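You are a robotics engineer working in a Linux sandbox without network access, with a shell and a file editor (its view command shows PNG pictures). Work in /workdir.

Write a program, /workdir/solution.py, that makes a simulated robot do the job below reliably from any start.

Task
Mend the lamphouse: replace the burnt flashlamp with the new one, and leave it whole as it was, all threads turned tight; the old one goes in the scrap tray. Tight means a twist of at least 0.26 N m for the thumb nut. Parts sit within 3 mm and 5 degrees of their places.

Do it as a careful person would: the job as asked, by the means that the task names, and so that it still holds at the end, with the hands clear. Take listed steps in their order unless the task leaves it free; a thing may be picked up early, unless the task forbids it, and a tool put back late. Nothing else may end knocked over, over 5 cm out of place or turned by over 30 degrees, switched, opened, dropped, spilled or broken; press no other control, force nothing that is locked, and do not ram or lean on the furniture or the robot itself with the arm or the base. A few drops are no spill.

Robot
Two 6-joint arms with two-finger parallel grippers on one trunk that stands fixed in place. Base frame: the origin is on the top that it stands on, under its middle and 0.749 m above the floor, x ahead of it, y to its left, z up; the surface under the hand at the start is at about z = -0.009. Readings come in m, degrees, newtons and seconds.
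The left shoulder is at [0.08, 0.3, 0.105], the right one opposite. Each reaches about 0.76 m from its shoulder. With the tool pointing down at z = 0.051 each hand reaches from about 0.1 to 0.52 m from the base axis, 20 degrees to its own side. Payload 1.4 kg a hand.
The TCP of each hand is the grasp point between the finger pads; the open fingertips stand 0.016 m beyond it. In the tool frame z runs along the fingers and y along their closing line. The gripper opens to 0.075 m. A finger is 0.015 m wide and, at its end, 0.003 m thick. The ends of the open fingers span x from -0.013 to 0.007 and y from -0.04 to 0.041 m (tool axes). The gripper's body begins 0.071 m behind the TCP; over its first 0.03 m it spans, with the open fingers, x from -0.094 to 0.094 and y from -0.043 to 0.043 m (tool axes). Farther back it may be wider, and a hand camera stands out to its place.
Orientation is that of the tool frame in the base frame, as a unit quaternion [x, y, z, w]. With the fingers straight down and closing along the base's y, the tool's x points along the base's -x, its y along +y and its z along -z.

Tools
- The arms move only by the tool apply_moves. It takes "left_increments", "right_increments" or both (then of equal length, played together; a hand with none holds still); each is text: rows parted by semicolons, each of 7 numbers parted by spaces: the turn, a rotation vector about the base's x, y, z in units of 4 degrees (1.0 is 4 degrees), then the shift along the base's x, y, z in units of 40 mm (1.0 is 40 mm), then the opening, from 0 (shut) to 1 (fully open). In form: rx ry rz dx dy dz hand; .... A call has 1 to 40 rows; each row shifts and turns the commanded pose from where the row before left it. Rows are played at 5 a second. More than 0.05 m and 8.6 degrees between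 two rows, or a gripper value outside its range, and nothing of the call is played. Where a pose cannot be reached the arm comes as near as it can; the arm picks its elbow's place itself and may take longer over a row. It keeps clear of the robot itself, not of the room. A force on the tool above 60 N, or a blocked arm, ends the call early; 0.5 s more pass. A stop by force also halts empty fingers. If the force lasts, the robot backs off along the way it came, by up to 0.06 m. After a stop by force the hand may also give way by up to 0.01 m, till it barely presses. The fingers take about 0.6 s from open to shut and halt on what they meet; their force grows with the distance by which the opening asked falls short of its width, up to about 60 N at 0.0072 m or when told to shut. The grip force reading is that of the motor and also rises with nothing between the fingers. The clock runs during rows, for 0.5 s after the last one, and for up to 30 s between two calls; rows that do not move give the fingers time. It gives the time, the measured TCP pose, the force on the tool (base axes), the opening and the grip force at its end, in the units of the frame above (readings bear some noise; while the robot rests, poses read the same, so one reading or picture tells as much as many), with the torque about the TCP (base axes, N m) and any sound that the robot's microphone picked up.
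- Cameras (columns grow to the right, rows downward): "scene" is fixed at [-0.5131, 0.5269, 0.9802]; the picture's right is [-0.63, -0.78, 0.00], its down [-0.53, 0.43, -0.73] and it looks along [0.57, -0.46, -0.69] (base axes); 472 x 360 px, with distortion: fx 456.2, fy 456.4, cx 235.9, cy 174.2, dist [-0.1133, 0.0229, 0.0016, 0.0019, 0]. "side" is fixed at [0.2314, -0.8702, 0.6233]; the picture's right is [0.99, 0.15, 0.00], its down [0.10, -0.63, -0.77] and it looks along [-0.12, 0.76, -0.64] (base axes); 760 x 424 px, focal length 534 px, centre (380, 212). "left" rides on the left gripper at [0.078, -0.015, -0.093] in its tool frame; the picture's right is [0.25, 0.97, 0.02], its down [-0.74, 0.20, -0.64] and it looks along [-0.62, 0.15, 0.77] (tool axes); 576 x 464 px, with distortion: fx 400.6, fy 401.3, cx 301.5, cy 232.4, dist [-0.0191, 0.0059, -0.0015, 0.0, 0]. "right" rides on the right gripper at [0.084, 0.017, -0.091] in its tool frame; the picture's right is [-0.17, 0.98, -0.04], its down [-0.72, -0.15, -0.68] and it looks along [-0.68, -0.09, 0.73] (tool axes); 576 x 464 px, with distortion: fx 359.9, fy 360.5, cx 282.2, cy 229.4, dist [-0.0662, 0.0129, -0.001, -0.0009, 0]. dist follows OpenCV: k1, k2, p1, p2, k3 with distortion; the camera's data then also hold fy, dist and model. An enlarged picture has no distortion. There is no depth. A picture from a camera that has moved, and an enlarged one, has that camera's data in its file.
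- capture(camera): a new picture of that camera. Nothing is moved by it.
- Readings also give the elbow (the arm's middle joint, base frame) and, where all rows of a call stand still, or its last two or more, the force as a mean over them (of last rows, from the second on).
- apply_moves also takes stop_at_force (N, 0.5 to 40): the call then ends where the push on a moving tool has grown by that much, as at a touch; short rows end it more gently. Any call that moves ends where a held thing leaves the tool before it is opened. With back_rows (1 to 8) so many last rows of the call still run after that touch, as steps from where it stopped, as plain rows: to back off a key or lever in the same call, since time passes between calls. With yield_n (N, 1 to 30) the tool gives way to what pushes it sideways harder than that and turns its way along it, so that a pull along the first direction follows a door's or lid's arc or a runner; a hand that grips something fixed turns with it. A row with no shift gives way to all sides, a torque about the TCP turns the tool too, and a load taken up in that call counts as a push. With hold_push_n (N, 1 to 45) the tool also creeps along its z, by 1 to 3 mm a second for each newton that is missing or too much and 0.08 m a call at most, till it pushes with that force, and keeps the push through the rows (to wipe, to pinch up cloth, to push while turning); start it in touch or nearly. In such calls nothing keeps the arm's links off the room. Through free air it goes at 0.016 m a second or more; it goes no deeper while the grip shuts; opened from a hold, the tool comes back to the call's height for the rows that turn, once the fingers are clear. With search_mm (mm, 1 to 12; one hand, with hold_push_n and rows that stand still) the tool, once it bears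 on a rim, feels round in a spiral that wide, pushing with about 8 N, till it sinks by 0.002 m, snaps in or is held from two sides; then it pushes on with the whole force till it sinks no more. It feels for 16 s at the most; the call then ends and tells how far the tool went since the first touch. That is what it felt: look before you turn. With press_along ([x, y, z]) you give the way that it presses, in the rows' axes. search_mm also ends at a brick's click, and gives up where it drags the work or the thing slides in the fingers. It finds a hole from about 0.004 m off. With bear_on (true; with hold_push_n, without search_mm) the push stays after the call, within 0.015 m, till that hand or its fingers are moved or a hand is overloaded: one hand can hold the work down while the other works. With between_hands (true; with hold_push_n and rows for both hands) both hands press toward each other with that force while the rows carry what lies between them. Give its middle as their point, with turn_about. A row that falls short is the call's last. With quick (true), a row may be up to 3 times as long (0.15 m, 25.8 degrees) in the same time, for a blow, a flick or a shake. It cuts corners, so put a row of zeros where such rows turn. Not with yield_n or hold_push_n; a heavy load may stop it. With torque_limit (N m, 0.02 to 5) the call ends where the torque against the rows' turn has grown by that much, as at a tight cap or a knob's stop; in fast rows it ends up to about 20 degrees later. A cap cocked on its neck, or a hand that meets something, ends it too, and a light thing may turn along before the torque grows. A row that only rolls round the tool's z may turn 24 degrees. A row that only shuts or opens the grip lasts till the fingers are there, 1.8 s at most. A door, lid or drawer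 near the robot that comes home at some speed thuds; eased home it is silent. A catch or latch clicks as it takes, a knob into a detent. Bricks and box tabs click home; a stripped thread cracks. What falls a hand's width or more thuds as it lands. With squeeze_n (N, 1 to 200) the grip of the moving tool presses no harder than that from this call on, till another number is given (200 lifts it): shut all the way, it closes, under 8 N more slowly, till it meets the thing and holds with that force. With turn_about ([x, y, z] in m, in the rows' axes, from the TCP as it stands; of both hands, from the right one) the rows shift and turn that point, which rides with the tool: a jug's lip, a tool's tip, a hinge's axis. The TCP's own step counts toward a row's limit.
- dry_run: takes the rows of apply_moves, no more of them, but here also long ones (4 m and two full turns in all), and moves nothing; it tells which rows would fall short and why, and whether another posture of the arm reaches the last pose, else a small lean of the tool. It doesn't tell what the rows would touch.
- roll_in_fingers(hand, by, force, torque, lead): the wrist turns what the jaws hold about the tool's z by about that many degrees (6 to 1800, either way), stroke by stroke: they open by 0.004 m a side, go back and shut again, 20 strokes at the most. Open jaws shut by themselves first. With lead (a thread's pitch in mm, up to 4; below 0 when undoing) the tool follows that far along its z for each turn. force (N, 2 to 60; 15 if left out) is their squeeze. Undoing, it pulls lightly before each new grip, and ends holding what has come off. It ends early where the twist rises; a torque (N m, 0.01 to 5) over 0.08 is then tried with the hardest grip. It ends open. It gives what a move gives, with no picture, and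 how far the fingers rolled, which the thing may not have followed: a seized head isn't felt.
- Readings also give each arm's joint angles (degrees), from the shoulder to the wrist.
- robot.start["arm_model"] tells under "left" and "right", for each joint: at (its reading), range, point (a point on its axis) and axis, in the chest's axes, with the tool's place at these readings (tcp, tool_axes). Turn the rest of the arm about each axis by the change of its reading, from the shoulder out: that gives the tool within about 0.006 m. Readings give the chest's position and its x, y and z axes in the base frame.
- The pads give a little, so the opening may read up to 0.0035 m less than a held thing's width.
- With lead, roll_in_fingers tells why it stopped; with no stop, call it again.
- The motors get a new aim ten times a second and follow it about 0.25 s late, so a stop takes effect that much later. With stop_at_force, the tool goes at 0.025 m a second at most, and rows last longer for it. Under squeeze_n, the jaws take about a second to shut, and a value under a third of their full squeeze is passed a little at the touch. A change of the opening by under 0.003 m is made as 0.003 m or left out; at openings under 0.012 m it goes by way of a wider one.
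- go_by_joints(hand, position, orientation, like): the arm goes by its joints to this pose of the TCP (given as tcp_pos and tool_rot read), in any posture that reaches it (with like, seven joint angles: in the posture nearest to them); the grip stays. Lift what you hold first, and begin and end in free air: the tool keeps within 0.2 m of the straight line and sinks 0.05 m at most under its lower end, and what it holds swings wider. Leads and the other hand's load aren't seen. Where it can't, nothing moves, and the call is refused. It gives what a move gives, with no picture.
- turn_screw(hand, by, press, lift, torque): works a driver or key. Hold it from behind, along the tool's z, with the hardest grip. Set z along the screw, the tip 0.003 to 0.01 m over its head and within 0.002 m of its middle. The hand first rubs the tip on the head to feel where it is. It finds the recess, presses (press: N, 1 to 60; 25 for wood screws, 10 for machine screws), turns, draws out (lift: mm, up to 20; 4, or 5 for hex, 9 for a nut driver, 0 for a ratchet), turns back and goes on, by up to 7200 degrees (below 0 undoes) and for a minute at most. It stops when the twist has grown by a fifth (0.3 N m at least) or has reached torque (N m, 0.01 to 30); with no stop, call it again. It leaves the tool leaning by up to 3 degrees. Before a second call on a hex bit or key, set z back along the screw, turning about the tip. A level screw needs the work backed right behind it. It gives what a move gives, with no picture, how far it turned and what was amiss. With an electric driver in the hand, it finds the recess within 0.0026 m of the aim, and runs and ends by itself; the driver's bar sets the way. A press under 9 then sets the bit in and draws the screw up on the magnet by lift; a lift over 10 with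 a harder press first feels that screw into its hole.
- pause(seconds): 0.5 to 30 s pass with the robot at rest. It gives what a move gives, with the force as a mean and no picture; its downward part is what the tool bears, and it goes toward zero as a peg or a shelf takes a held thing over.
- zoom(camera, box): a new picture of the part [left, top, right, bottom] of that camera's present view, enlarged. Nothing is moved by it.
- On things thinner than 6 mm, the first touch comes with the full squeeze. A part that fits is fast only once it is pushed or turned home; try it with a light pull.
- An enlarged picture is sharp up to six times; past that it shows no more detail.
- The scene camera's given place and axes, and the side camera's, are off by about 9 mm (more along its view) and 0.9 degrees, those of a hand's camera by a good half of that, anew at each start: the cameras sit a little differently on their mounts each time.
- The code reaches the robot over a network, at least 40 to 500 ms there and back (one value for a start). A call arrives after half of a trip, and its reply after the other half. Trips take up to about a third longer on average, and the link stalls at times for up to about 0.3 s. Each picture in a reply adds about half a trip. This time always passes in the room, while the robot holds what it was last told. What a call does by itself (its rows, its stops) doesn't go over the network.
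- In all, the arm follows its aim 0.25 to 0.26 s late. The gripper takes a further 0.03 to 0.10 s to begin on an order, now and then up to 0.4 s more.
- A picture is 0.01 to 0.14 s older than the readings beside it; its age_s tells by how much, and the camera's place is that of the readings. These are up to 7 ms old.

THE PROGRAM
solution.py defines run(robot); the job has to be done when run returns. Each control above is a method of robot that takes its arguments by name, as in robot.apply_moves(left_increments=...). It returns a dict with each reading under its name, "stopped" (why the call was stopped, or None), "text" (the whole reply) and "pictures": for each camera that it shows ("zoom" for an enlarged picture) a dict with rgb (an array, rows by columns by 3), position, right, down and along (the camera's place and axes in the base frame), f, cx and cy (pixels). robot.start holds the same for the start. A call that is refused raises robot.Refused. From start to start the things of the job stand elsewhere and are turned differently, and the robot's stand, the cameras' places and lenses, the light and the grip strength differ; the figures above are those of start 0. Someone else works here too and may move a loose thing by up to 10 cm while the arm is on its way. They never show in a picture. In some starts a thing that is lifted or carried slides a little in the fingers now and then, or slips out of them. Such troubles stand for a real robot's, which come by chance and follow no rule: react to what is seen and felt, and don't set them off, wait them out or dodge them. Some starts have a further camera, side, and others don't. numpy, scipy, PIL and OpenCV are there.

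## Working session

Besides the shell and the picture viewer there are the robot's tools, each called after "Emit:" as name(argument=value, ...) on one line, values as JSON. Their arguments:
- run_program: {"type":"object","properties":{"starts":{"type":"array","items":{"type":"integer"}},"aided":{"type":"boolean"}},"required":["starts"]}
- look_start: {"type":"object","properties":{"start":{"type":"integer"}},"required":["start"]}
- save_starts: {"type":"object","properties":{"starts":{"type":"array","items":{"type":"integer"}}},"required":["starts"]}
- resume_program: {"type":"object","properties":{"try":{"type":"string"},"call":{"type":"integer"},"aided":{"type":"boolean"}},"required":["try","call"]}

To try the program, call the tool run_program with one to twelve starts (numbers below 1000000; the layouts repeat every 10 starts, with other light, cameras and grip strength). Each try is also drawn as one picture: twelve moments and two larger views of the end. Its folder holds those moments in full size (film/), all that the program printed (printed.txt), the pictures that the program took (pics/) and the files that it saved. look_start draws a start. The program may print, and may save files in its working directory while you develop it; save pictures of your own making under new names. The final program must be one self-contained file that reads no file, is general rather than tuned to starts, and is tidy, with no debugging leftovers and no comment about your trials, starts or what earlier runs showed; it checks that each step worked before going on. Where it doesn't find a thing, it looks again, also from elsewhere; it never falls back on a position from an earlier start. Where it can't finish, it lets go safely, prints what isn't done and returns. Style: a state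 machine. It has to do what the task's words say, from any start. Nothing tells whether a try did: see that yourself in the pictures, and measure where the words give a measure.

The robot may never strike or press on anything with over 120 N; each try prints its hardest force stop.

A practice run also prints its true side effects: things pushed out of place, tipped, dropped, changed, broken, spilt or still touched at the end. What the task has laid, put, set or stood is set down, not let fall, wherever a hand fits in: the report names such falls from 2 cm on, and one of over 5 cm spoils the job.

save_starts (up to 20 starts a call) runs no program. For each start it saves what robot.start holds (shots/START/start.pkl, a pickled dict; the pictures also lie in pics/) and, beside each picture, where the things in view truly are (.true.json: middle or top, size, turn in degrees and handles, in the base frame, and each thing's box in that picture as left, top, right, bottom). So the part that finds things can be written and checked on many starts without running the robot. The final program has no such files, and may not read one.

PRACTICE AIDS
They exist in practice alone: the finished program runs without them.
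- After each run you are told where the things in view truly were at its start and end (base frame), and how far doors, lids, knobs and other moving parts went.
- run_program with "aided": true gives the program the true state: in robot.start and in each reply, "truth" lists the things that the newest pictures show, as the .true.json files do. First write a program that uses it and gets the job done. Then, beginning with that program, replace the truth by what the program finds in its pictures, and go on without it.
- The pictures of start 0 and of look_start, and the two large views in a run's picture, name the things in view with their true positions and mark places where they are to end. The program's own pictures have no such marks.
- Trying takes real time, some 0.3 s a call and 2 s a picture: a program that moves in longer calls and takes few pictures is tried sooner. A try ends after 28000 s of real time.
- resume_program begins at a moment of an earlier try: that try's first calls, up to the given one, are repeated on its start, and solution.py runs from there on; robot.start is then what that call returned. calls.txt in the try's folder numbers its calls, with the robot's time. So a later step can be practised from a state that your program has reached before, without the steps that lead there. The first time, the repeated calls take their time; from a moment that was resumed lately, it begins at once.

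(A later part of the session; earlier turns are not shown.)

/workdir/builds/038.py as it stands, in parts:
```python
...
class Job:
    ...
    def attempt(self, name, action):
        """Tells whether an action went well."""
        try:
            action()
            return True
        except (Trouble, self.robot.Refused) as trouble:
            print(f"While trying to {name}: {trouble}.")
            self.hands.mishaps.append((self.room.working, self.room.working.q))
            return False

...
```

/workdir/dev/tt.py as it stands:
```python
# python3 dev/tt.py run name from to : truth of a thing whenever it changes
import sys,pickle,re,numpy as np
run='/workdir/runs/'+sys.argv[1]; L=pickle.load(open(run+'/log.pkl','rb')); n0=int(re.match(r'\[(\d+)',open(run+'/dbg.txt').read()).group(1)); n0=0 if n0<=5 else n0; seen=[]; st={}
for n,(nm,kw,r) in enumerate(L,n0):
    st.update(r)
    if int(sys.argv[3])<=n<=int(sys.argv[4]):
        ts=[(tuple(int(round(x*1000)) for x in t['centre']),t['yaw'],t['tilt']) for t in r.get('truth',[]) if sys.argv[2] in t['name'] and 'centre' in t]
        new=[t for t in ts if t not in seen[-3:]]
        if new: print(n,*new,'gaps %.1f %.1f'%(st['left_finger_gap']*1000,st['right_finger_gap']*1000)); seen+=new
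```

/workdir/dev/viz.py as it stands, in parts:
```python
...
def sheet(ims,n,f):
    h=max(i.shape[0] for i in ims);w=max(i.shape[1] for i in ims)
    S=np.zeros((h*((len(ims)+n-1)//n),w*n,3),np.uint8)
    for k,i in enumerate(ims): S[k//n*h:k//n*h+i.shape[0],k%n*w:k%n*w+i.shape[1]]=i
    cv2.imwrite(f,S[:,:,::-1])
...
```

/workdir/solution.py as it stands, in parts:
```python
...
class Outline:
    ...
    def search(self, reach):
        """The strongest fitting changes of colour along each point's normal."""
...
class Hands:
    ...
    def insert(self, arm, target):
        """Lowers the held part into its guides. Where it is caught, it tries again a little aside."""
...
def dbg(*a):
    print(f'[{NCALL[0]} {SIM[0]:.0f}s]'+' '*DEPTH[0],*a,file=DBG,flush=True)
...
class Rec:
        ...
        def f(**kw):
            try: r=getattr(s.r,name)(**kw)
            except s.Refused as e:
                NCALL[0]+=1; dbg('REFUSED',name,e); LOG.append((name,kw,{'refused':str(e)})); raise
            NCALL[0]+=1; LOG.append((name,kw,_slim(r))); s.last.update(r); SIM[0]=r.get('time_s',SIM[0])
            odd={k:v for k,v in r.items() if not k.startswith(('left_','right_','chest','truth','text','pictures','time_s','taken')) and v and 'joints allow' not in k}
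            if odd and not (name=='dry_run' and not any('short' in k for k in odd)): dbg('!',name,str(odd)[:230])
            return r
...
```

Emit:
run_program(starts=[90,91,92,93,94,95,96,97,98,99,135,103], aided=true)

```text
start 90: the program ran to its end; ended at 1035 s after 721 calls; force stops 0; side effects: none; picture: runs/038_start90/film.png
truly, at the start (base frame, m): lamphouse body middle [0.197, -0.145, 0.033], turned -71.0 degrees; new flashlamp middle [0.114, 0.125, 0.012], turned 58.0 degrees; reflector hood middle [0.197, -0.145, 0.04], turned -71.0 degrees; clamp plate middle [0.197, -0.145, 0.064], turned -71.0 degrees; thumb nut middle [0.169, -0.062, 0.073], turned 103.0 degrees; thumb nut middle [0.226, -0.227, 0.072], turned -31.0 degrees; scrap top [0.269, -0.371, -0.005], turned -78.0 degrees; scrap tray middle [0.269, -0.371, 0.005], turned -78.0 degrees; leaflet middle [0.379, -0.069, 0.124], turned -81.0 degrees; leaflet middle [0.567, 0.015, 0.124], turned 99.0 degrees; lamp cradle middle [0.114, 0.125, 0.001], turned -122.0 degrees; white flat box left lid wing middle [0.705, 0.168, -0.007], turned to 0.0 degrees (shut 90.0, open 0.0); cage parts tray middle [0.528, 0.611, 0.008], turned -81.0 degrees; white flat box lid flap middle [0.782, 0.275, -0.007], turned to 0.0 degrees (shut 90.0, open 0.0); white flat box lid middle [0.796, 0.179, -0.007], turned to 0.0 degrees (shut 90.0, open 0.0)
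truly, at the end (base frame, m): lamphouse body middle [0.197, -0.145, 0.033], turned -71.0 degrees; new flashlamp middle [0.114, 0.125, 0.012], turned 58.0 degrees; reflector hood middle [0.231, -0.102, 0.041], turned -161.0 degrees; clamp plate middle [0.18, 0.098, 0.0], turned -115.0 degrees; thumb nut middle [0.209, 0.026, -0.001], turned -70.0 degrees; thumb nut middle [0.389, -0.437, -0.001], turned -167.0 degrees; burnt flashlamp middle [0.197, -0.144, 0.04], turned -71.0 degrees; scrap top [0.269, -0.371, -0.005], turned -78.0 degrees; scrap tray middle [0.269, -0.371, 0.005], turned -78.0 degrees; yellow coax plug middle [0.273, -0.747, -0.002], turned -81.0 degrees; yellow coax lead middle [0.174, -0.788, -0.006]; lamp cradle middle [0.114, 0.125, 0.001], turned -122.0 degrees; yellow coax plug middle [0.281, -0.798, -0.002], turned -81.0 degrees; cage plate middle [0.216, 0.837, -0.003], turned -87.0 degrees; cage parts tray middle [0.528, 0.611, 0.008], turned -81.0 degrees; head plate middle [0.31, 0.851, 0.0], turned -78.0 degrees
truly, parts that move: white flat box left lid wing turns from 90 (shut) to 0 (open) degrees: 0 at the start, 0 to 0 on the way, 0 at the end; white flat box lid flap turns from 90 (shut) to 0 (open) degrees: 0 at the start, 0 to 0 on the way, 0 at the end; white flat box lid turns from 90 (shut) to 0 (open) degrees: 0 at the start, 0 to 0 on the way, 0 at the end
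Not done: lift off the reflector hood; lay th
sim 1034.7 calls 721 real 1061 cpu 108

start 91: the program ran to its end; ended at 1161 s after 692 calls; force stops 0; side effects: none; picture: runs/038_start91/film.png
truly, at the start (base frame, m): lamphouse body middle [0.182, 0.236, 0.028], turned -112.0 degrees; new flashlamp middle [0.244, 0.429, 0.009], turned 28.0 degrees; clamp plate middle [0.182, 0.236, 0.056], turned -112.0 degrees; thumb nut middle [0.211, 0.309, 0.063], turned -112.0 degrees; thumb nut middle [0.152, 0.163, 0.064], turned 12.0 degrees; scrap top [0.163, -0.085, -0.006], turned -101.0 degrees; leaflet middle [0.378, 0.164, 0.123], turned -102.0 degrees; lamp cradle middle [0.244, 0.428, 0.0], turned -152.0 degrees; leaflet middle [0.584, 0.177, 0.123], turned 78.0 degrees; white tray middle [0.669, -0.435, 0.004], turned 78.0 degrees; scrap tray middle [0.163, -0.085, 0.004], turned -101.0 degrees; grating case middle [0.742, -0.183, 0.004], turned 161.0 degrees; white flat box left front ear middle [0.69, -0.039, -0.008], turned to -0.0 degrees (shut 90.0, open 0.0); white flat box inner wall middle [0.778, -0.117, -0.008], turned to 0.0 degrees (shut 90.0, open 0.0)
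truly, at the end (base frame, m): lamphouse body middle [0.182, 0.238, 0.028], turned -112.0 degrees; new flashlamp middle [0.182, 0.238, 0.035], turned 69.0 degrees; reflector hood middle [0.182, 0.238, 0.035], turned 68.0 degrees; clamp plate middle [0.182, 0.238, 0.056], turned -112.0 degrees; thumb nut middle [0.275, 0.372, -0.002], turned -86.0 degrees; thumb nut middle [0.33, 0.501, -0.002], turned -50.0 degrees; burnt flashlamp middle [0.163, -0.086, 0.0], turned 79.0 degrees; scrap top [0.163, -0.085, -0.006], turned -101.0 degrees; yellow coax plug middle [0.04, -0.433, -0.002], turned -102.0 degrees; leaflet middle [0.378, 0.164, 0.123], turned -102.0 degrees; yellow coax plug middle [0.029, -0.483, -0.002], turned -102.0 degrees; lamp cradle middle [0.236, 0.432, 0.0], turned -146.0 degrees; yellow coax lead middle [-0.067, -0.437, -0.007]; scrap tray middle [0.163, -0.085, 0.004], turned -101.0 degrees; leaflet middle [0.584, 0.177, 0.123], turned 78.0 degrees
truly, parts that move: white flat box left front ear turns from 90 (shut) to 0 (open) degrees: -0 at the start, -0 to -0 on the way, -0 at the end; white flat box inner wall turns from 90 (shut) to 0 (open) degrees: 0 at the start, 0 to 0 on the way, 0 at the end; white flat box left lid wing turns from 90 (shut) to 0 (open) degrees: 0 at the start, 0 to 0 on the way, 0 at the end
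sim 1160.5 calls 692 real 1225 cpu 60

start 92: the program ran to its end; ended at 999 s after 681 calls; force stops 0; side effects: wj scrap was pushed out of place; picture: runs/038_start92/film.png
truly, at the start (base frame, m): lamphouse body middle [0.153, 0.0, 0.036], turned -82.0 degrees; new flashlamp middle [0.186, 0.252, 0.015], turned 129.0 degrees; reflector hood middle [0.153, 0.0, 0.044], turned -82.0 degrees; clamp plate middle [0.153, 0.0, 0.068], turned -82.0 degrees; thumb nut middle [0.14, 0.089, 0.078], turned -164.0 degrees; thumb nut middle [0.166, -0.088, 0.077], turned 45.0 degrees; scrap top [0.239, -0.321, -0.002], turned -78.0 degrees; lamp cradle middle [0.187, 0.252, 0.004], turned -51.0 degrees; scrap tray middle [0.239, -0.321, 0.007], turned -78.0 degrees; leaflet middle [0.353, -0.034, 0.127], turned -81.0 degrees; leaflet middle [0.541, 0.052, 0.127], turned 99.0 degrees; cage parts tray middle [0.443, 0.607, 0.012], turned -112.0 degrees; white flat box left lid wing middle [0.677, 0.206, -0.005], turned to 0.0 degrees (shut 90.0, open 0.0); yellow coax lead middle [0.154, -0.754, -0.003]
truly, at the end (base frame, m): lamphouse body middle [0.154, -0.004, 0.036], turned -81.0 degrees; new flashlamp middle [0.154, -0.004, 0.044], turned 99.0 degrees; reflector hood middle [0.153, -0.006, 0.044], turned -81.0 degrees; clamp plate middle [0.155, -0.005, 0.069], turned -81.0 degrees; thumb nut middle [0.318, 0.335, 0.002], turned 132.0 degrees; thumb nut middle [0.182, -0.186, 0.002], turned 71.0 degrees; burnt flashlamp middle [0.155, -0.343, 0.004], turned 96.0 degrees; scrap top [0.185, -0.344, -0.002], turned -76.0 degrees; scrap tray middle [0.185, -0.344, 0.007], turned -76.0 degrees; leaflet middle [0.355, -0.031, 0.127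], turned -81.0 degrees; lamp cradle middle [0.186, 0.252, 0.004], turned -51.0 degrees; yellow coax plug middle [0.252, -0.712, 0.001], turned -81.0 degrees; yellow coax lead middle [0.154, -0.754, -0.003]; yellow coax plug middle [0.26, -0.763, 0.001], turned -81.0 degrees; leaflet middle [0.541, 0.052, 0.127], turned 99.0 degrees
truly, parts that move: white flat box left lid wing turns from 90 (shut) to 0 (open) degrees: 0 at the start, 0 to 0 on the way, 0 at the end; white flat box lid flap turns from 90 (shut) to 0 (open) degrees: 0 at the start, 0 to 0 on the way, 0 at the end; white flat box left front ear turns from 90 (shut) to 0 (open) degrees: -0 at the start, -0 to -0 on the way, -0 at the end
solution.py:2531: RuntimeWarning: invalid value encountered in arcsin
  _trace(Eyes,'propped',after=lambda r,s,a,t,*p:'pitch %.0f roll %.0f'%tuple(np.arcsin(t.pose()[2,:2])/DEG))
sim 998.2 calls 681 real 1132 cpu 70

start 93: the program ran to its end; ended at 994 s after 600 calls; force stops 0; side effects: none; picture: runs/038_start93/film.png
truly, at the start (base frame, m): lamphouse body middle [0.16, 0.123, 0.04], turned -100.0 degrees; new flashlamp middle [0.212, 0.374, 0.018], turned 72.0 degrees; reflector hood middle [0.16, 0.123, 0.048], turned -100.0 degrees; clamp plate middle [0.16, 0.123, 0.073], turned -100.0 degrees; thumb nut middle [0.175, 0.213, 0.082], turned 171.0 degrees; thumb nut middle [0.145, 0.033, 0.08], turned -100.0 degrees; scrap top [0.18, -0.135, 0.0], turned -96.0 degrees; lamp cradle middle [0.213, 0.374, 0.007], turned -108.0 degrees; leaflet middle [0.389, 0.102, 0.129], turned -101.0 degrees; scrap tray middle [0.18, -0.135, 0.01], turned -96.0 degrees; leaflet middle [0.595, 0.117, 0.129], turned 79.0 degrees; white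 flat box left front ear middle [0.703, -0.098, -0.002], turned to -0.0 degrees (shut 90.0, open 0.0); white tray middle [0.67, -0.544, 0.011], turned 52.0 degrees; grating case middle [0.774, -0.256, 0.011], turned -160.0 degrees; yellow coax plug middle [0.057, -0.498, 0.003], turned -101.0 degrees; white flat box inner wall middle [0.792, -0.174, -0.002], turned to 0.0 degrees (shut 90.0, open 0.0)
truly, at the end (base frame, m): lamphouse body middle [0.155, 0.125, 0.04], turned -101.0 degrees; new flashlamp middle [0.155, 0.125, 0.048], turned -101.0 degrees; reflector hood middle [0.058, 0.111, 0.011], turned -100.0 degrees; clamp plate middle [0.399, 0.407, 0.006], turned -5.0 degrees; thumb nut middle [0.238, 0.05, 0.005], turned 33.0 degrees; thumb nut middle [0.223, -0.011, 0.005], turned -96.0 degrees; burnt flashlamp middle [0.181, -0.135, 0.007], turned -96.0 degrees; scrap top [0.18, -0.135, 0.0], turned -96.0 degrees; yellow coax plug middle [0.057, -0.498, 0.003], turned -101.0 degrees; lamp cradle middle [0.213, 0.374, 0.007], turned -108.0 degrees; yellow coax plug middle [0.047, -0.549, 0.003], turned -101.0 degrees; yellow coax lead middle [-0.05, -0.503, -0.001]; scrap tray middle [0.18, -0.135, 0.01], turned -96.0 degrees; leaflet middle [0.389, 0.102, 0.129], turned -101.0 degrees
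truly, parts that move: white flat box left front ear turns from 90 (shut) to 0 (open) degrees: -0 at the start, -0 to -0 on the way, -0 at the end; white flat box inner wall turns from 90 (shut) to 0 (open) degrees: 0 at the start, 0 to 0 on the way, 0 at the end
Not done: fit the reflector hood; fit the cla
sim 993.3 calls 600 real 1038 cpu 57

start 94: the program ran to its end; ended at 872 s after 559 calls; force stops 0; side effects: none; picture: runs/038_start94/film.png
truly, at the start (base frame, m): 
truly, at the end (base frame, m): lamphouse body middle [0.217, 0.112, 0.035], turned -97.0 degrees; new flashlamp middle [0.217, 0.112, 0.042], turned -97.0 degrees; reflector hood middle [0.081, 0.095, 0.01], turned -93.0 degrees; clamp plate middle [0.43, 0.335, 0.005], turned 21.0 degrees; thumb nut middle [0.205, 0.263, 0.004], turned 71.0 degrees; thumb nut middle [0.355, 0.374, 0.004], turned 56.0 degrees; burnt flashlamp middle [0.193, -0.207, 0.006], turned -95.0 degrees; scrap top [0.189, -0.206, 0.0], turned -94.0 degrees; yellow coax plug middle [0.076, -0.575, 0.003], turned -100.0 degrees; lamp cradle middle [0.273, 0.338, 0.006], turned -103.0 degrees; yellow coax plug middle [0.067, -0.626, 0.003], turned -100.0 degrees; yellow coax lead middle [-0.03, -0.583, -0.001]; scrap tray middle [0.189, -0.206, 0.009], turned -94.0 degrees
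truly, parts that move: white flat box left front ear turns from 90 (shut) to 0 (open) degrees: -0 at the start, -0 to -0 on the way, -0 at the end; white flat box left side turns from 90 (shut) to 0 (open) degrees: -0 at the start, -0 to -0 on the way, -0 at the end
Not done: fit the reflector hood; fit the cla
sim 872.2 calls 559 real 934 cpu 68

start 95: the program ran to its end; ended at 1270 s after 757 calls; force stops 0; side effects: none; picture: runs/038_start95/film.png
truly, at the start (base frame, m): lamphouse body middle [0.186, 0.088, 0.034], turned -91.0 degrees; new flashlamp middle [0.187, 0.361, 0.015], turned 99.0 degrees; reflector hood middle [0.186, 0.089, 0.041], turned -91.0 degrees; clamp plate middle [0.186, 0.089, 0.063], turned -91.0 degrees; thumb nut middle [0.188, 0.169, 0.069], turned -91.0 degrees; thumb nut middle [0.185, 0.008, 0.07], turned 151.0 degrees; scrap top [0.206, -0.189, 0.0], turned -92.0 degrees; lamp cradle middle [0.187, 0.361, 0.005], turned -81.0 degrees; scrap tray middle [0.206, -0.189, 0.01], turned -92.0 degrees; leaflet middle [0.378, 0.084, 0.128], turned -92.0 degrees; leaflet middle [0.579, 0.13, 0.128], turned 88.0 degrees; yellow coax plug middle [0.144, -0.561, 0.003], turned -92.0 degrees; white flat box left front ear middle [0.72, -0.065, -0.003], turned to -0.0 degrees (shut 90.0, open 0.0); white tray middle [0.765, -0.458, 0.011], turned 88.0 degrees; yellow coax plug middle [0.142, -0.613, 0.003], turned -92.0 degrees
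truly, at the end (base frame, m): lamphouse body middle [0.184, 0.088, 0.034], turned -92.0 degrees; new flashlamp middle [0.184, 0.088, 0.041], turned -92.0 degrees; reflector hood middle [0.183, 0.089, 0.041], turned 88.0 degrees; clamp plate middle [0.185, 0.089, 0.063], turned -92.0 degrees; thumb nut middle [0.179, 0.589, 0.003], turned -118.0 degrees; thumb nut middle [0.21, 0.241, 0.003], turned -100.0 degrees; burnt flashlamp middle [0.19, -0.189, 0.006], turned -83.0 degrees; scrap top [0.177, -0.189, 0.0], turned -82.0 degrees; yellow coax plug middle [0.144, -0.561, 0.003], turned -92.0 degrees; leaflet middle [0.378, 0.084, 0.128], turned -92.0 degrees; yellow coax plug middle [0.142, -0.613, 0.003], turned -92.0 degrees; yellow coax lead middle [0.04, -0.583, -0.002]; lamp cradle middle [0.185, 0.36, 0.005], turned -81.0 degrees; scrap tray middle [0.177, -0.189, 0.01], turned -82.0 degrees; leaflet middle [0.579, 0.13, 0.128], turned 88.0 degrees
truly, parts that move: white flat box left front ear turns from 90 (shut) to 0 (open) degrees: -0 at the start, -0 to -0 on the way, -0 at the end
sim 1269.6 calls 757 real 1314 cpu 84

start 96: the program ran to its end; ended at 676 s after 510 calls; force stops 0; side effects: none; picture: runs/038_start96/film.png
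truly, at the start (base frame, m): lamphouse body middle [0.231, 0.127, 0.038], turned -105.0 degrees; new flashlamp middle [0.25, 0.413, 0.016], turned 79.0 degrees; reflector hood middle [0.231, 0.127, 0.046], turned -105.0 degrees; clamp plate middle [0.231, 0.127, 0.071], turned -105.0 degrees; thumb nut middle [0.254, 0.215, 0.078], turned -105.0 degrees; thumb nut middle [0.208, 0.039, 0.079], turned -126.0 degrees; scrap top [0.189, -0.157, -0.001], turned -94.0 degrees; lamp cradle middle [0.251, 0.412, 0.006], turned -101.0 degrees; leaflet middle [0.395, 0.089, 0.127], turned -101.0 degrees; scrap tray middle [0.189, -0.157, 0.009], turned -94.0 degrees; leaflet middle [0.6, 0.105, 0.127], turned 79.0 degrees; grating case middle [0.783, -0.252, 0.008], turned 172.0 degrees; yellow coax plug middle [0.067, -0.513, 0.002], turned -101.0 degrees; white tray middle [0.742, -0.517, 0.011], turned 112.0 degrees; white flat box inner wall middle [0.799, -0.185, -0.004], turned to 0.0 degrees (shut 90.0, open 0.0); white flat box wall top middle [0.805, -0.157, -0.004], turned to -0.0 degrees (shut 90.0, open 0.0)
truly, at the end (base frame, m): 
truly, parts that move: white flat box inner wall turns from 90 (shut) to 0 (open) degrees: 0 at the start, 0 to 0 on the way, 0 at the end; white flat box wall top turns from 90 (shut) to 0 (open) degrees: -0 at the start, -0 to -0 on the way, -0 at the end; white flat box left front ear turns from 90 (shut) to 0 (open) degrees: -0 at the start, -0 to -0 on the way, -0 at the end
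Not done: fit the reflector hood; fit the cla
sim 675.9 calls 510 real 817 cpu 76

start 97: the program ran to its end; ended at 961 s after 708 calls; force stops 0; side effects: none; picture: runs/038_start97/film.png
truly, at the start (base frame, m): lamphouse body middle [0.135, 0.062, 0.032], turned -102.0 degrees; new flashlamp middle [0.196, 0.397, 0.011], turned 110.0 degrees; reflector hood middle [0.135, 0.062, 0.04], turned -102.0 degrees; clamp plate middle [0.135, 0.062, 0.064], turned -102.0 degrees; thumb nut middle [0.154, 0.147, 0.071], turned -102.0 degrees; thumb nut middle [0.116, -0.024, 0.072], turned 102.0 degrees; scrap top [0.207, -0.234, -0.005], turned -93.0 degrees; lamp cradle middle [0.196, 0.396, 0.001], turned -70.0 degrees; scrap tray middle [0.207, -0.234, 0.005], turned -93.0 degrees; leaflet middle [0.373, 0.061, 0.123], turned -91.0 degrees; leaflet middle [0.573, 0.112, 0.123], turned 89.0 degrees; yellow coax plug middle [0.155, -0.59, -0.002], turned -91.0 degrees; white tray middle [0.773, -0.471, 0.007], turned 89.0 degrees; grating case middle [0.814, -0.25, 0.005], turned 125.0 degrees; yellow coax plug middle [0.154, -0.642, -0.002], turned -91.0 degrees
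truly, at the end (base frame, m): lamphouse body middle [0.126, 0.067, 0.032], turned -108.0 degrees; new flashlamp middle [0.126, 0.067, 0.04], turned -108.0 degrees; reflector hood middle [0.127, 0.066, 0.04], turned -108.0 degrees; clamp plate middle [0.127, 0.066, 0.064], turned -108.0 degrees; thumb nut middle [0.267, 0.081, 0.003], turned -93.0 degrees; thumb nut middle [0.216, 0.249, -0.001], turned 12.0 degrees; burnt flashlamp middle [0.209, -0.235, 0.001], turned -92.0 degrees; scrap top [0.207, -0.234, -0.005], turned -93.0 degrees; yellow coax plug middle [0.155, -0.59, -0.002], turned -91.0 degrees; leaflet middle [0.374, 0.061, 0.123], turned -91.0 degrees; yellow coax plug middle [0.154, -0.642, -0.002], turned -91.0 degrees; yellow coax lead middle [0.051, -0.614, -0.007]; scrap tray middle [0.207, -0.234, 0.005], turned -93.0 degrees; lamp cradle middle [0.195, 0.396, 0.001], turned -70.0 degrees; leaflet middle [0.573, 0.112, 0.123], turned 89.0 degrees
truly, parts that move: white flat box left front ear turns from 90 (shut) to 0 (open) degrees: -0 at the start, -0 to -0 on the way, -0 at the end
sim 960.4 calls 708 real 1075 cpu 86

start 98: the program ran to its end; ended at 1046 s after 689 calls; force stops 0; side effects: none; picture: runs/038_start98/film.png
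truly, at the start (base frame, m): lamphouse body middle [0.207, 0.04, 0.037], turned -103.0 degrees; new flashlamp middle [0.285, 0.358, 0.017], turned 132.0 degrees; reflector hood middle [0.207, 0.04, 0.044], turned -103.0 degrees; clamp plate middle [0.207, 0.04, 0.067], turned -103.0 degrees; thumb nut middle [0.226, 0.122, 0.076], turned 125.0 degrees; thumb nut middle [0.187, -0.042, 0.075], turned 174.0 degrees; scrap top [0.198, -0.227, 0.001], turned -91.0 degrees; lamp cradle middle [0.285, 0.358, 0.007], turned -48.0 degrees; scrap tray middle [0.198, -0.227, 0.011], turned -91.0 degrees; leaflet middle [0.381, 0.045, 0.13], turned -96.0 degrees; leaflet middle [0.584, 0.08, 0.13], turned 84.0 degrees; white flat box left front ear middle [0.713, -0.124, -0.002], turned to -0.0 degrees (shut 90.0, open 0.0); grating case middle [0.807, -0.316, 0.01], turned 129.0 degrees; yellow coax plug middle [0.109, -0.585, 0.004], turned -96.0 degrees; white flat box inner wall middle [0.809, -0.191, -0.002], turned to 0.0 degrees (shut 90.0, open 0.0); white flat box left side middle [0.724, -0.017, -0.002], turned to -0.0 degrees (shut 90.0, open 0.0)
truly, at the end (base frame, m): lamphouse body middle [0.206, 0.04, 0.037], turned -103.0 degrees; new flashlamp middle [0.285, 0.358, 0.017], turned 132.0 degrees; reflector hood middle [0.289, 0.098, 0.018], turned -97.0 degrees; clamp plate middle [0.389, 0.364, 0.006], turned -41.0 degrees; thumb nut middle [0.464, 0.379, 0.005], turned 41.0 degrees; thumb nut middle [0.186, 0.213, 0.005], turned -134.0 degrees; burnt flashlamp middle [0.206, 0.041, 0.044], turned -103.0 degrees; yellow coax plug middle [0.109, -0.585, 0.004], turned -96.0 degrees; lamp cradle middle [0.285, 0.358, 0.007], turned -48.0 degrees; yellow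 coax plug middle [0.104, -0.636, 0.004], turned -96.0 degrees; yellow coax lead middle [0.003, -0.6, 0.0]; scrap tray middle [0.198, -0.227, 0.011], turned -91.0 degrees
truly, parts that move: white flat box left front ear turns from 90 (shut) to 0 (open) degrees: -0 at the start, -0 to -0 on the way, -0 at the end; white flat box inner wall turns from 90 (shut) to 0 (open) degrees: 0 at the start, 0 to 0 on the way, 0 at the end; white flat box left side turns from 90 (shut) to 0 (open) degrees: -0 at the start, -0 to -0 on the way, -0 at the end; white flat box lid flap turns from 90 (shut) to 0 (open) degrees: 0 at the start, 0 to 0 on the way, 0 at the end
Not done: lift off the reflector hood; lay th
sim 1045.8 calls 689 real 1082 cpu 116

start 99: the program ran to its end; ended at 968 s after 666 calls; force stops 0; side effects: none; picture: runs/038_start99/film.png
truly, at the start (base frame, m): lamphouse body middle [0.236, 0.177, 0.037], turned -107.0 degrees; new flashlamp middle [0.23, 0.421, 0.015], turned 56.0 degrees; reflector hood middle [0.236, 0.177, 0.045], turned -107.0 degrees; clamp plate middle [0.236, 0.177, 0.07], turned -107.0 degrees; thumb nut middle [0.262, 0.264, 0.078], turned 35.0 degrees; thumb nut middle [0.209, 0.09, 0.078], turned 35.0 degrees; scrap top [0.168, -0.105, -0.002], turned -105.0 degrees; lamp cradle middle [0.23, 0.421, 0.005], turned -124.0 degrees; leaflet middle [0.395, 0.125, 0.127], turned -105.0 degrees; scrap tray middle [0.168, -0.105, 0.007], turned -105.0 degrees; white tray middle [0.627, -0.511, 0.008], turned 103.0 degrees; leaflet middle [0.601, 0.127, 0.127], turned 75.0 degrees; grating case middle [0.732, -0.283, 0.008], turned 138.0 degrees; white flat box left front ear middle [0.696,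 -0.094, -0.005], turned to -0.0 degrees (shut 90.0, open 0.0); yellow coax plug middle [0.027, -0.455, 0.001], turned -105.0 degrees; white flat box inner wall middle [0.78, -0.175, -0.005], turned to 0.0 degrees (shut 90.0, open 0.0)
truly, at the end (base frame, m): lamphouse body middle [0.236, 0.177, 0.037], turned -107.0 degrees; new flashlamp middle [0.236, 0.177, 0.045], turned 73.0 degrees; reflector hood middle [0.236, 0.177, 0.045], turned -107.0 degrees; clamp plate middle [0.236, 0.176, 0.07], turned -107.0 degrees; thumb nut middle [0.291, 0.342, 0.002], turned 21.0 degrees; thumb nut middle [0.35, 0.484, 0.002], turned -96.0 degrees; burnt flashlamp middle [0.166, -0.106, 0.004], turned 75.0 degrees; scrap top [0.166, -0.104, -0.002], turned -105.0 degrees; leaflet middle [0.395, 0.125, 0.127], turned -105.0 degrees; yellow coax plug middle [0.027, -0.455, 0.001], turned -105.0 degrees; yellow coax plug middle [0.014, -0.505, 0.001], turned -105.0 degrees; scrap tray middle [0.166, -0.104, 0.007], turned -105.0 degrees; yellow coax lead middle [-0.08, -0.453, -0.003]; lamp cradle middle [0.228, 0.421, 0.005], turned -124.0 degrees; leaflet middle [0.601, 0.127, 0.127], turned 75.0 degrees
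truly, parts that move: white flat box left front ear turns from 90 (shut) to 0 (open) degrees: -0 at the start, -0 to -0 on the way, -0 at the end; white flat box inner wall turns from 90 (shut) to 0 (open) degrees: 0 at the start, 0 to 0 on the way, 0 at the end; white flat box wall top turns from 90 (shut) to 0 (open) degrees: -0 at the start, -0 to -0 on the way, -0 at the end; white flat box left side turns from 90 (shut) to 0 (open) degrees: -0 at the start, -0 to -0 on the way, -0 at the end
sim 967.1 calls 666 real 1036 cpu 66

start 135: the program ran to its end; ended at 744 s after 540 calls; force stops 0; side effects: none; picture: runs/038_start135/film.png
truly, at the start (base frame, m): lamphouse body middle [0.186, 0.088, 0.034], turned -91.0 degrees; new flashlamp middle [0.187, 0.361, 0.015], turned 99.0 degrees; reflector hood middle [0.186, 0.088, 0.041], turned -91.0 degrees; clamp plate middle [0.186, 0.089, 0.063], turned -91.0 degrees; thumb nut middle [0.188, 0.169, 0.069], turned -91.0 degrees; thumb nut middle [0.185, 0.008, 0.07], turned 151.0 degrees; scrap top [0.206, -0.189, 0.0], turned -92.0 degrees; lamp cradle middle [0.187, 0.361, 0.005], turned -81.0 degrees; scrap tray middle [0.206, -0.189, 0.01], turned -92.0 degrees; leaflet middle [0.378, 0.084, 0.128], turned -92.0 degrees; leaflet middle [0.579, 0.13, 0.128], turned 88.0 degrees; white tray middle [0.765, -0.458, 0.011], turned 88.0 degrees
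truly, at the end (base frame, m): lamphouse body middle [0.186, 0.088, 0.034], turned -91.0 degrees; new flashlamp middle [0.186, 0.088, 0.041], turned -91.0 degrees; reflector hood middle [0.049, 0.072, 0.009], turned -79.0 degrees; clamp plate middle [0.357, 0.386, 0.004], turned 16.0 degrees; thumb nut middle [0.218, 0.235, 0.003], turned 112.0 degrees; thumb nut middle [0.33, 0.51, 0.003], turned -146.0 degrees; scrap top [0.206, -0.189, 0.0], turned -92.0 degrees; yellow coax plug middle [0.144, -0.561, 0.003], turned -92.0 degrees; lamp cradle middle [0.185, 0.361, 0.005], turned -81.0 degrees; yellow coax plug middle [0.142, -0.613, 0.003], turned -92.0 degrees; yellow coax lead middle [0.04, -0.583, -0.002]; scrap tray middle [0.206, -0.189, 0.01], turned -92.0 degrees; leaflet middle [0.378, 0.084, 0.128], turned -92.0 degrees
truly, parts that move: white flat box left front ear turns from 90 (shut) to 0 (open) degrees: -0 at the start, -0 to -0 on the way, -0 at the end; white flat box left lid wing turns from 90 (shut) to 0 (open) degrees: 0 at the start, 0 to 0 on the way, 0 at the end; white flat box lid flap turns from 90 (shut) to 0 (open) degrees: 0 at the start, 0 to 0 on the way, 0 at the end
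Not done: fit the reflector hood; fit the cla
sim 744.3 calls 540 real 882 cpu 86

start 103: the program ran to its end; ended at 693 s after 510 calls; force stops 0; side effects: none; picture: runs/038_start103/film.png
truly, at the start (base frame, m): lamphouse body middle [0.16, 0.123, 0.04], turned -100.0 degrees; new flashlamp middle [0.212, 0.374, 0.018], turned 72.0 degrees; reflector hood middle [0.16, 0.123, 0.048], turned -100.0 degrees; clamp plate middle [0.16, 0.123, 0.073], turned -100.0 degrees; thumb nut middle [0.175, 0.213, 0.082], turned 171.0 degrees; thumb nut middle [0.145, 0.033, 0.08], turned -100.0 degrees; scrap top [0.18, -0.135, 0.0], turned -96.0 degrees; lamp cradle middle [0.213, 0.374, 0.007], turned -108.0 degrees; leaflet middle [0.389, 0.102, 0.129], turned -101.0 degrees; scrap tray middle [0.18, -0.135, 0.01], turned -96.0 degrees; leaflet middle [0.595, 0.117, 0.129], turned 79.0 degrees; white flat box left front ear middle [0.703, -0.098, -0.002], turned to -0.0 degrees (shut 90.0, open 0.0); white tray middle [0.67, -0.544, 0.011], turned 52.0 degrees; grating case middle [0.774, -0.256, 0.011], turned -160.0 degrees; yellow coax plug middle [0.057, -0.498, 0.003], turned -101.0 degrees; white flat box inner wall middle [0.792, -0.174, -0.002], turned to 0.0 degrees (shut 90.0, open 0.0)
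truly, at the end (base frame, m): lamphouse body middle [0.16, 0.124, 0.04], turned -99.0 degrees; new flashlamp middle [0.16, 0.123, 0.048], turned -99.0 degrees; reflector hood middle [0.227, 0.112, 0.02], turned -99.0 degrees; clamp plate middle [0.408, 0.418, 0.006], turned 12.0 degrees; thumb nut middle [0.268, 0.103, 0.005], turned 58.0 degrees; thumb nut middle [0.311, 0.463, 0.005], turned -47.0 degrees; burnt flashlamp middle [0.18, -0.133, 0.007], turned -97.0 degrees; scrap top [0.18, -0.135, 0.0], turned -96.0 degrees; yellow coax plug middle [0.057, -0.498, 0.003], turned -101.0 degrees; lamp cradle middle [0.213, 0.374, 0.007], turned -108.0 degrees; yellow coax plug middle [0.047, -0.549, 0.003], turned -101.0 degrees; yellow coax lead middle [-0.05, -0.503, -0.001]; scrap tray middle [0.18, -0.135, 0.01], turned -96.0 degrees; leaflet middle [0.389, 0.102, 0.129], turned -101.0 degrees
truly, parts that move: white flat box left front ear turns from 90 (shut) to 0 (open) degrees: -0 at the start, -0 to -0 on the way, -0 at the end; white flat box inner wall turns from 90 (shut) to 0 (open) degrees: 0 at the start, 0 to 0 on the way, 0 at the end
Not done: fit the reflector hood; fit the cla
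sim 692.5 calls 510 real 841 cpu 62
```

```bash
cd /workdir; cp builds/final_v6.py solution.py; for d in runs/038_*; do echo "${d#runs/038_start} $(grep -h -E -m2 "DROP|LANDED" $d/dbg.txt | sed -e 's/reflector hood//' | cut -c1-80 | tr '\n' ' ') $(grep -h -m1 ' study ' $d/dbg.txt | sed 's/.*->//') | $(grep -h 'While' $d/dbg.txt | tail -n 1 | sed 's/.*: //')"; done; rm -f view/m.png; python3 - <<'E'
import sys,glob,cv2,re
sys.path.insert(0,'/workdir/dev')
from viz import sheet
ims=[]
for s in (90,93,94,96,98,135,103,92):
    d=f'/workdir/runs/038_start{s}'; L=open(d+'/dbg.txt').read()
    m=re.search(r'\[(\d+) \d+s\] +study .*-> True',L) or re.search(r'\[(\d+) \d+s\] +study ',L); n=int(m.group(1))
    fs=[f for f in sorted(glob.glob(d+'/o*.jpg')) if int(f[-9:-5])<=n]
    im=cv2.resize(cv2.imread(fs[-1])[:,:,::-1],(316,255),interpolation=cv2.INTER_AREA).copy(); cv2.putText(im,str(s),(3,34),0,.6,(255,0,0),2); ims.append(im)
sheet(ims,4,'/workdir/view/m.png')
E
```

```text
103 [333 467s]   DROP  [258. 106. 104.] [336 472s]   LANDED  [([0.227, 0.112, 0.02], -99.0, 62)]   False tilt -90 at [247. 110.  22.] TRUE tilt 62 d [20. -2.  2.] | no hand can stand the reflector hood up.
135 [385 527s]   DROP  [145.  85. 105.] [388 534s]   LANDED  [([0.049, 0.072, 0.009], -79.0, 180)]   True tilt 0 at [177. 362.   6.] TRUE tilt 0 d [-10.   1.   1.] | no hand can stand the reflector hood up.
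90 [291 416s]   DROP  [ 216. -195.  141.] [294 422s]   LANDED  [([0.231, -0.102, 0.041], -161.0, 90)]   False tilt 180 at [ 219. -204.    6.] TRUE tilt 90 d [ -12. -102.  -35.] | the reflector hood is nowhere to be seen.
91 [377 648s]   DROP  [170. 215. 114.] [380 655s]   LANDED  [([0.181, 0.237, 0.035], -111.0, 0)]   True tilt 0 at [173. 229.  37.] TRUE tilt 0 d [-8. -8.  2.] | D.
92 [335 523s]   DROP  [171. -18. 119.] [338 530s]   LANDED  [([0.154, -0.003, 0.044], -81.0, 0)]   True tilt 0 at [154.  -3.  46.] TRUE tilt 0 d [-0. -0.  2.] | D.
93 [338 590s]   DROP  [163. 127. 125.] [341 597s]   LANDED  [([0.058, 0.111, 0.011], -100.0, 0)]   True tilt 0 at [146. 130.  48.] TRUE tilt 0 d [88. 19. 37.] | out of reach.
94 [290 465s]   DROP  [201. 110. 118.] [293 472s]   LANDED  [([0.081, 0.095, 0.01], -93.0, 180)]   True tilt 0 at [196. 132.  43.] TRUE tilt 180 d [115.  37.  33.] | no hand can stand the reflector hood up.
95 [360 644s]   DROP  [182.  97. 116.] [363 651s]   LANDED  [([0.184, 0.089, 0.041], -92.0, 0)]   True tilt 0 at [178. 359.   8.] TRUE tilt 0 d [-9. -2.  3.] | D.
96 [317 432s]   DROP  [153. 111.  95.] [320 437s]   LANDED  [([0.137, 0.117, 0.01], -109.0, 0)]   True tilt 0 at [ 193. -158.    8.] TRUE tilt 0 d [ 4. -1. -1.] | no hand can stand the reflector hood up.
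97 [368 533s]   DROP  [217.  13.  89.] [371 538s]   LANDED  [([0.21, 0.018, 0.014], -95.0, 7)]   True tilt 0 at [204. 400.   1.] TRUE tilt 0 d [8. 4. 0.] | D.
98 [332 521s]   DROP  [228. 105. 122.] [335 528s]   LANDED  [([0.289, 0.098, 0.018], -97.0, 117)]   True tilt 0 at [ 191. -226.   11.] TRUE tilt 0 d [-7.  1.  0.] | the reflector hood is nowhere to be seen.
99 [293 458s]   DROP  [206. 149. 141.] [296 465s]   LANDED  [([0.109, 0.185, 0.009], -107.0, 0)]   False tilt 0 at [209. 185.  52.] TRUE tilt 0 d [100.   0.  43.] | D.
```

View /workdir/view/m.png

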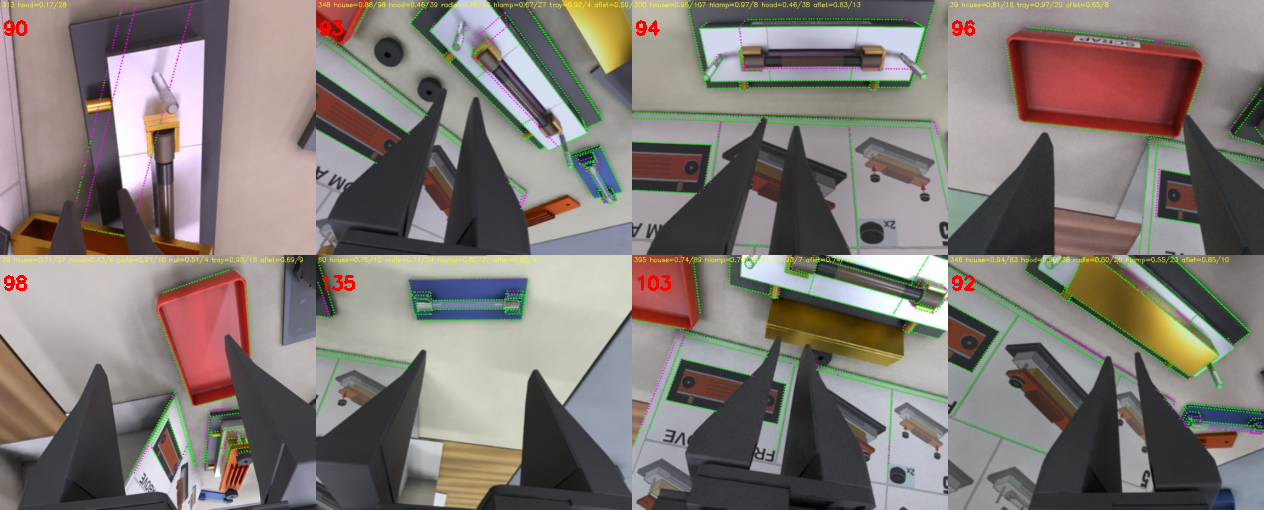

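```bash
cd /workdir
for s in 96 93 92; do echo == $s; grep -h -E "DROP|LANDED|While|study|propped|=====" runs/038_start$s/dbg.txt | sed -n '/DROP/,$p' | sed -e 's/reflector.hood/H/g; s/While trying to//; s/scale.*//' | cut -c1-150 | uniq -f2 | head -n 22; done; grep -h "ERR" runs/038_start92/dbg.txt | cut -c1-70 | tail -n 12; python3 dev/tt.py 038_start92 "scrap tray" 0 700 | cut -c1-80 | head -n 20
```

```text
== 96
[317 432s]   DROP H [153. 111.  95.]
[320 437s]   LANDED H [([0.137, 0.117, 0.01], -109.0, 0)]
[320 437s]  lift off the H: D.
[320 437s] ===== 6 lift off the H failures 1 
[336 455s]  study L H -> True tilt 0 at [140. 116.  10.] TRUE tilt 0 d [ 3. -1. -0.]
[337 457s] ===== 7 lay the burnt flashlamp in the scrap tray failures 0 
[388 520s] ===== 8 fit the new flashlamp failures 0 
[432 568s] ===== 9 fit the H failures 0 
[449 590s]   DROP H [214. 120. 109.]
[452 596s]   LANDED H []
[452 596s]  fit the H: D.
[452 596s] ===== 9 fit the H failures 1 
[464 607s]  study L H -> False tilt 0 at [229. 136.  48.]
[498 650s]   propped L H -> True pitch -8 roll -81
[498 650s]  study L H -> True tilt -90 at [214. 109.  19.]
[499 651s]  fit the H: no hand can stand the H up.
[499 651s] ===== 9 fit the H failures 2 
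[501 656s]  fit the H: no hand can stand the H up.
[501 656s] ===== 9 fit the H failures 3 
[503 660s]  fit the H: no hand can stand the H up.
[503 660s] ===== 9 fit the H failures 4 
[505 664s]  fit the H: no hand can stand the H up.
== 93
[338 590s]   DROP H [163. 127. 125.]
[341 597s]   LANDED H [([0.058, 0.111, 0.011], -100.0, 0)]
[341 597s]  lift off the H: D.
[341 597s] ===== 6 lift off the H failures 1 
[348 606s]  study L H -> True tilt 0 at [146. 130.  48.] TRUE tilt 0 d [88. 19. 37.]
[403 696s]        propped L H -> True pitch -0 roll 0
[403 696s]       study L H -> True tilt 0 at [ 64. 111.  12.] TRUE tilt 0 d [ 6. -0.  1.]
[403 696s]  lift off the H: the aim has moved.
[403 696s] ===== 6 lift off the H failures 2 
[405 701s] ===== 7 lay the burnt flashlamp in the scrap tray failures 0 
[457 783s] ===== 8 fit the new flashlamp failures 0 
[532 898s] ===== 9 fit the H failures 0 
[540 911s]  fit the H: the left hand was stopped: out of reach.
[540 911s] ===== 9 fit the H failures 1 
[553 928s]  fit the H: the left hand was stopped: out of reach.
[553 928s] ===== 9 fit the H failures 2 
[566 944s]  fit the H: the left hand was stopped: out of reach.
[566 944s] ===== 9 fit the H failures 3 
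[579 961s]  fit the H: the left hand was stopped: out of reach.
[579 961s] ===== 9 fit the H failures 4 
[592 977s]  fit the H: the left hand was stopped: out of reach.
== 92
[335 523s]   DROP H [171. -18. 119.]
[338 530s]   LANDED H [([0.154, -0.003, 0.044], -81.0, 0)]
[338 530s]  lift off the H: D.
[338 530s] ===== 6 lift off the H failures 1 
[346 537s]  study R H -> True tilt 0 at [154.  -3.  46.] TRUE tilt 0 d [-0. -0.  2.]
[382 588s] ===== 7 lay the burnt flashlamp in the scrap tray failures 0 
[415 638s] ===== 8 fit the new flashlamp failures 0 
[477 722s] ===== 9 fit the H failures 0 
[497 753s]   DROP H [ 292. -327.  102.]
[500 760s]   LANDED H [([0.314, -0.298, 0.009], 141.0, 0)]
[500 760s]  fit the H: D.
[500 760s] ===== 9 fit the H failures 1 
[519 784s]   propped R H -> False pitch 0 roll nan
[519 784s]  study R H -> False tilt 90 at [ 270. -323.   14.] TRUE tilt 0 d [-44. -25.   5.]
[536 813s]   study R H -> True tilt 0 at [ 312. -301.   12.] TRUE tilt 0 d [-2. -3.  3.]
[584 874s] ===== 10 fit the clamp plate failures 0 
[604 905s]   DROP clamp plate [227. 322.  67.]
[607 912s]   LANDED clamp plate [([0.235, 0.313, 0.003], -39.0, 0)]
[607 912s]  fit the clamp plate: D.
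[607 912s] ===== 10 fit the clamp plate failures 1 
[637 944s]   propped L clamp_plate -> True pitch 0 roll -0
[637 944s]  study L clamp_plate -> True tilt 0 at [238. 311.   7.] TRUE tilt 0 d [ 3. -2.  4.]
[81 114s] ERR aflet [8 0 3] tray [ 2 -2  3] radle [ 4 -2  3] house [ 4
[122 174s] ERR aflet [ 5 -2  3] tray [-2 -2  3] radle [ 4 -2  3] house
[201 304s] ERR aflet [ 5 -2  3] tray [-2 -2  3] radle [ 4 -2  4] house
[278 438s] ERR aflet [ 5 -2  2] tray [-3 -2  3] radle [ 3 -2  3] house
[313 490s] ERR aflet [ 5 -2  2] tray [-3 -2  2] radle [ 3 -2  3] house
[338 530s] ERR aflet [ 5 -2  2] tray [-3 -2  2] radle [ 3 -2  3] house
[382 588s] ERR aflet [ 5 -1  2] tray [-2 -2  2] radle [ 3 -2  3] house
[415 638s] ERR aflet [ 5 -1  2] tray [-1 -2  2] radle [ 3 -2  3] house
[477 722s] ERR aflet [ 5 -1  2] tray [-2 -1  3] radle [ 3 -2  3] house
[500 760s] ERR aflet [ 2 -4  2] tray [51 22  3] radle [ 3 -2  3] house
[584 874s] ERR aflet [ 2 -4  3] tray [52 22  4] radle [ 3 -2  4] house
[607 912s] ERR aflet [ 2 -4  3] tray [52 22  3] radle [ 3 -2  4] house
0 ((239, -321, 7), -78.0, 0) gaps 75.0 75.0
413 ((238, -321, 7), -77.0, 0) gaps 74.5 25.6
498 ((185, -344, 7), -76.0, 0) gaps 25.6 50.5
```

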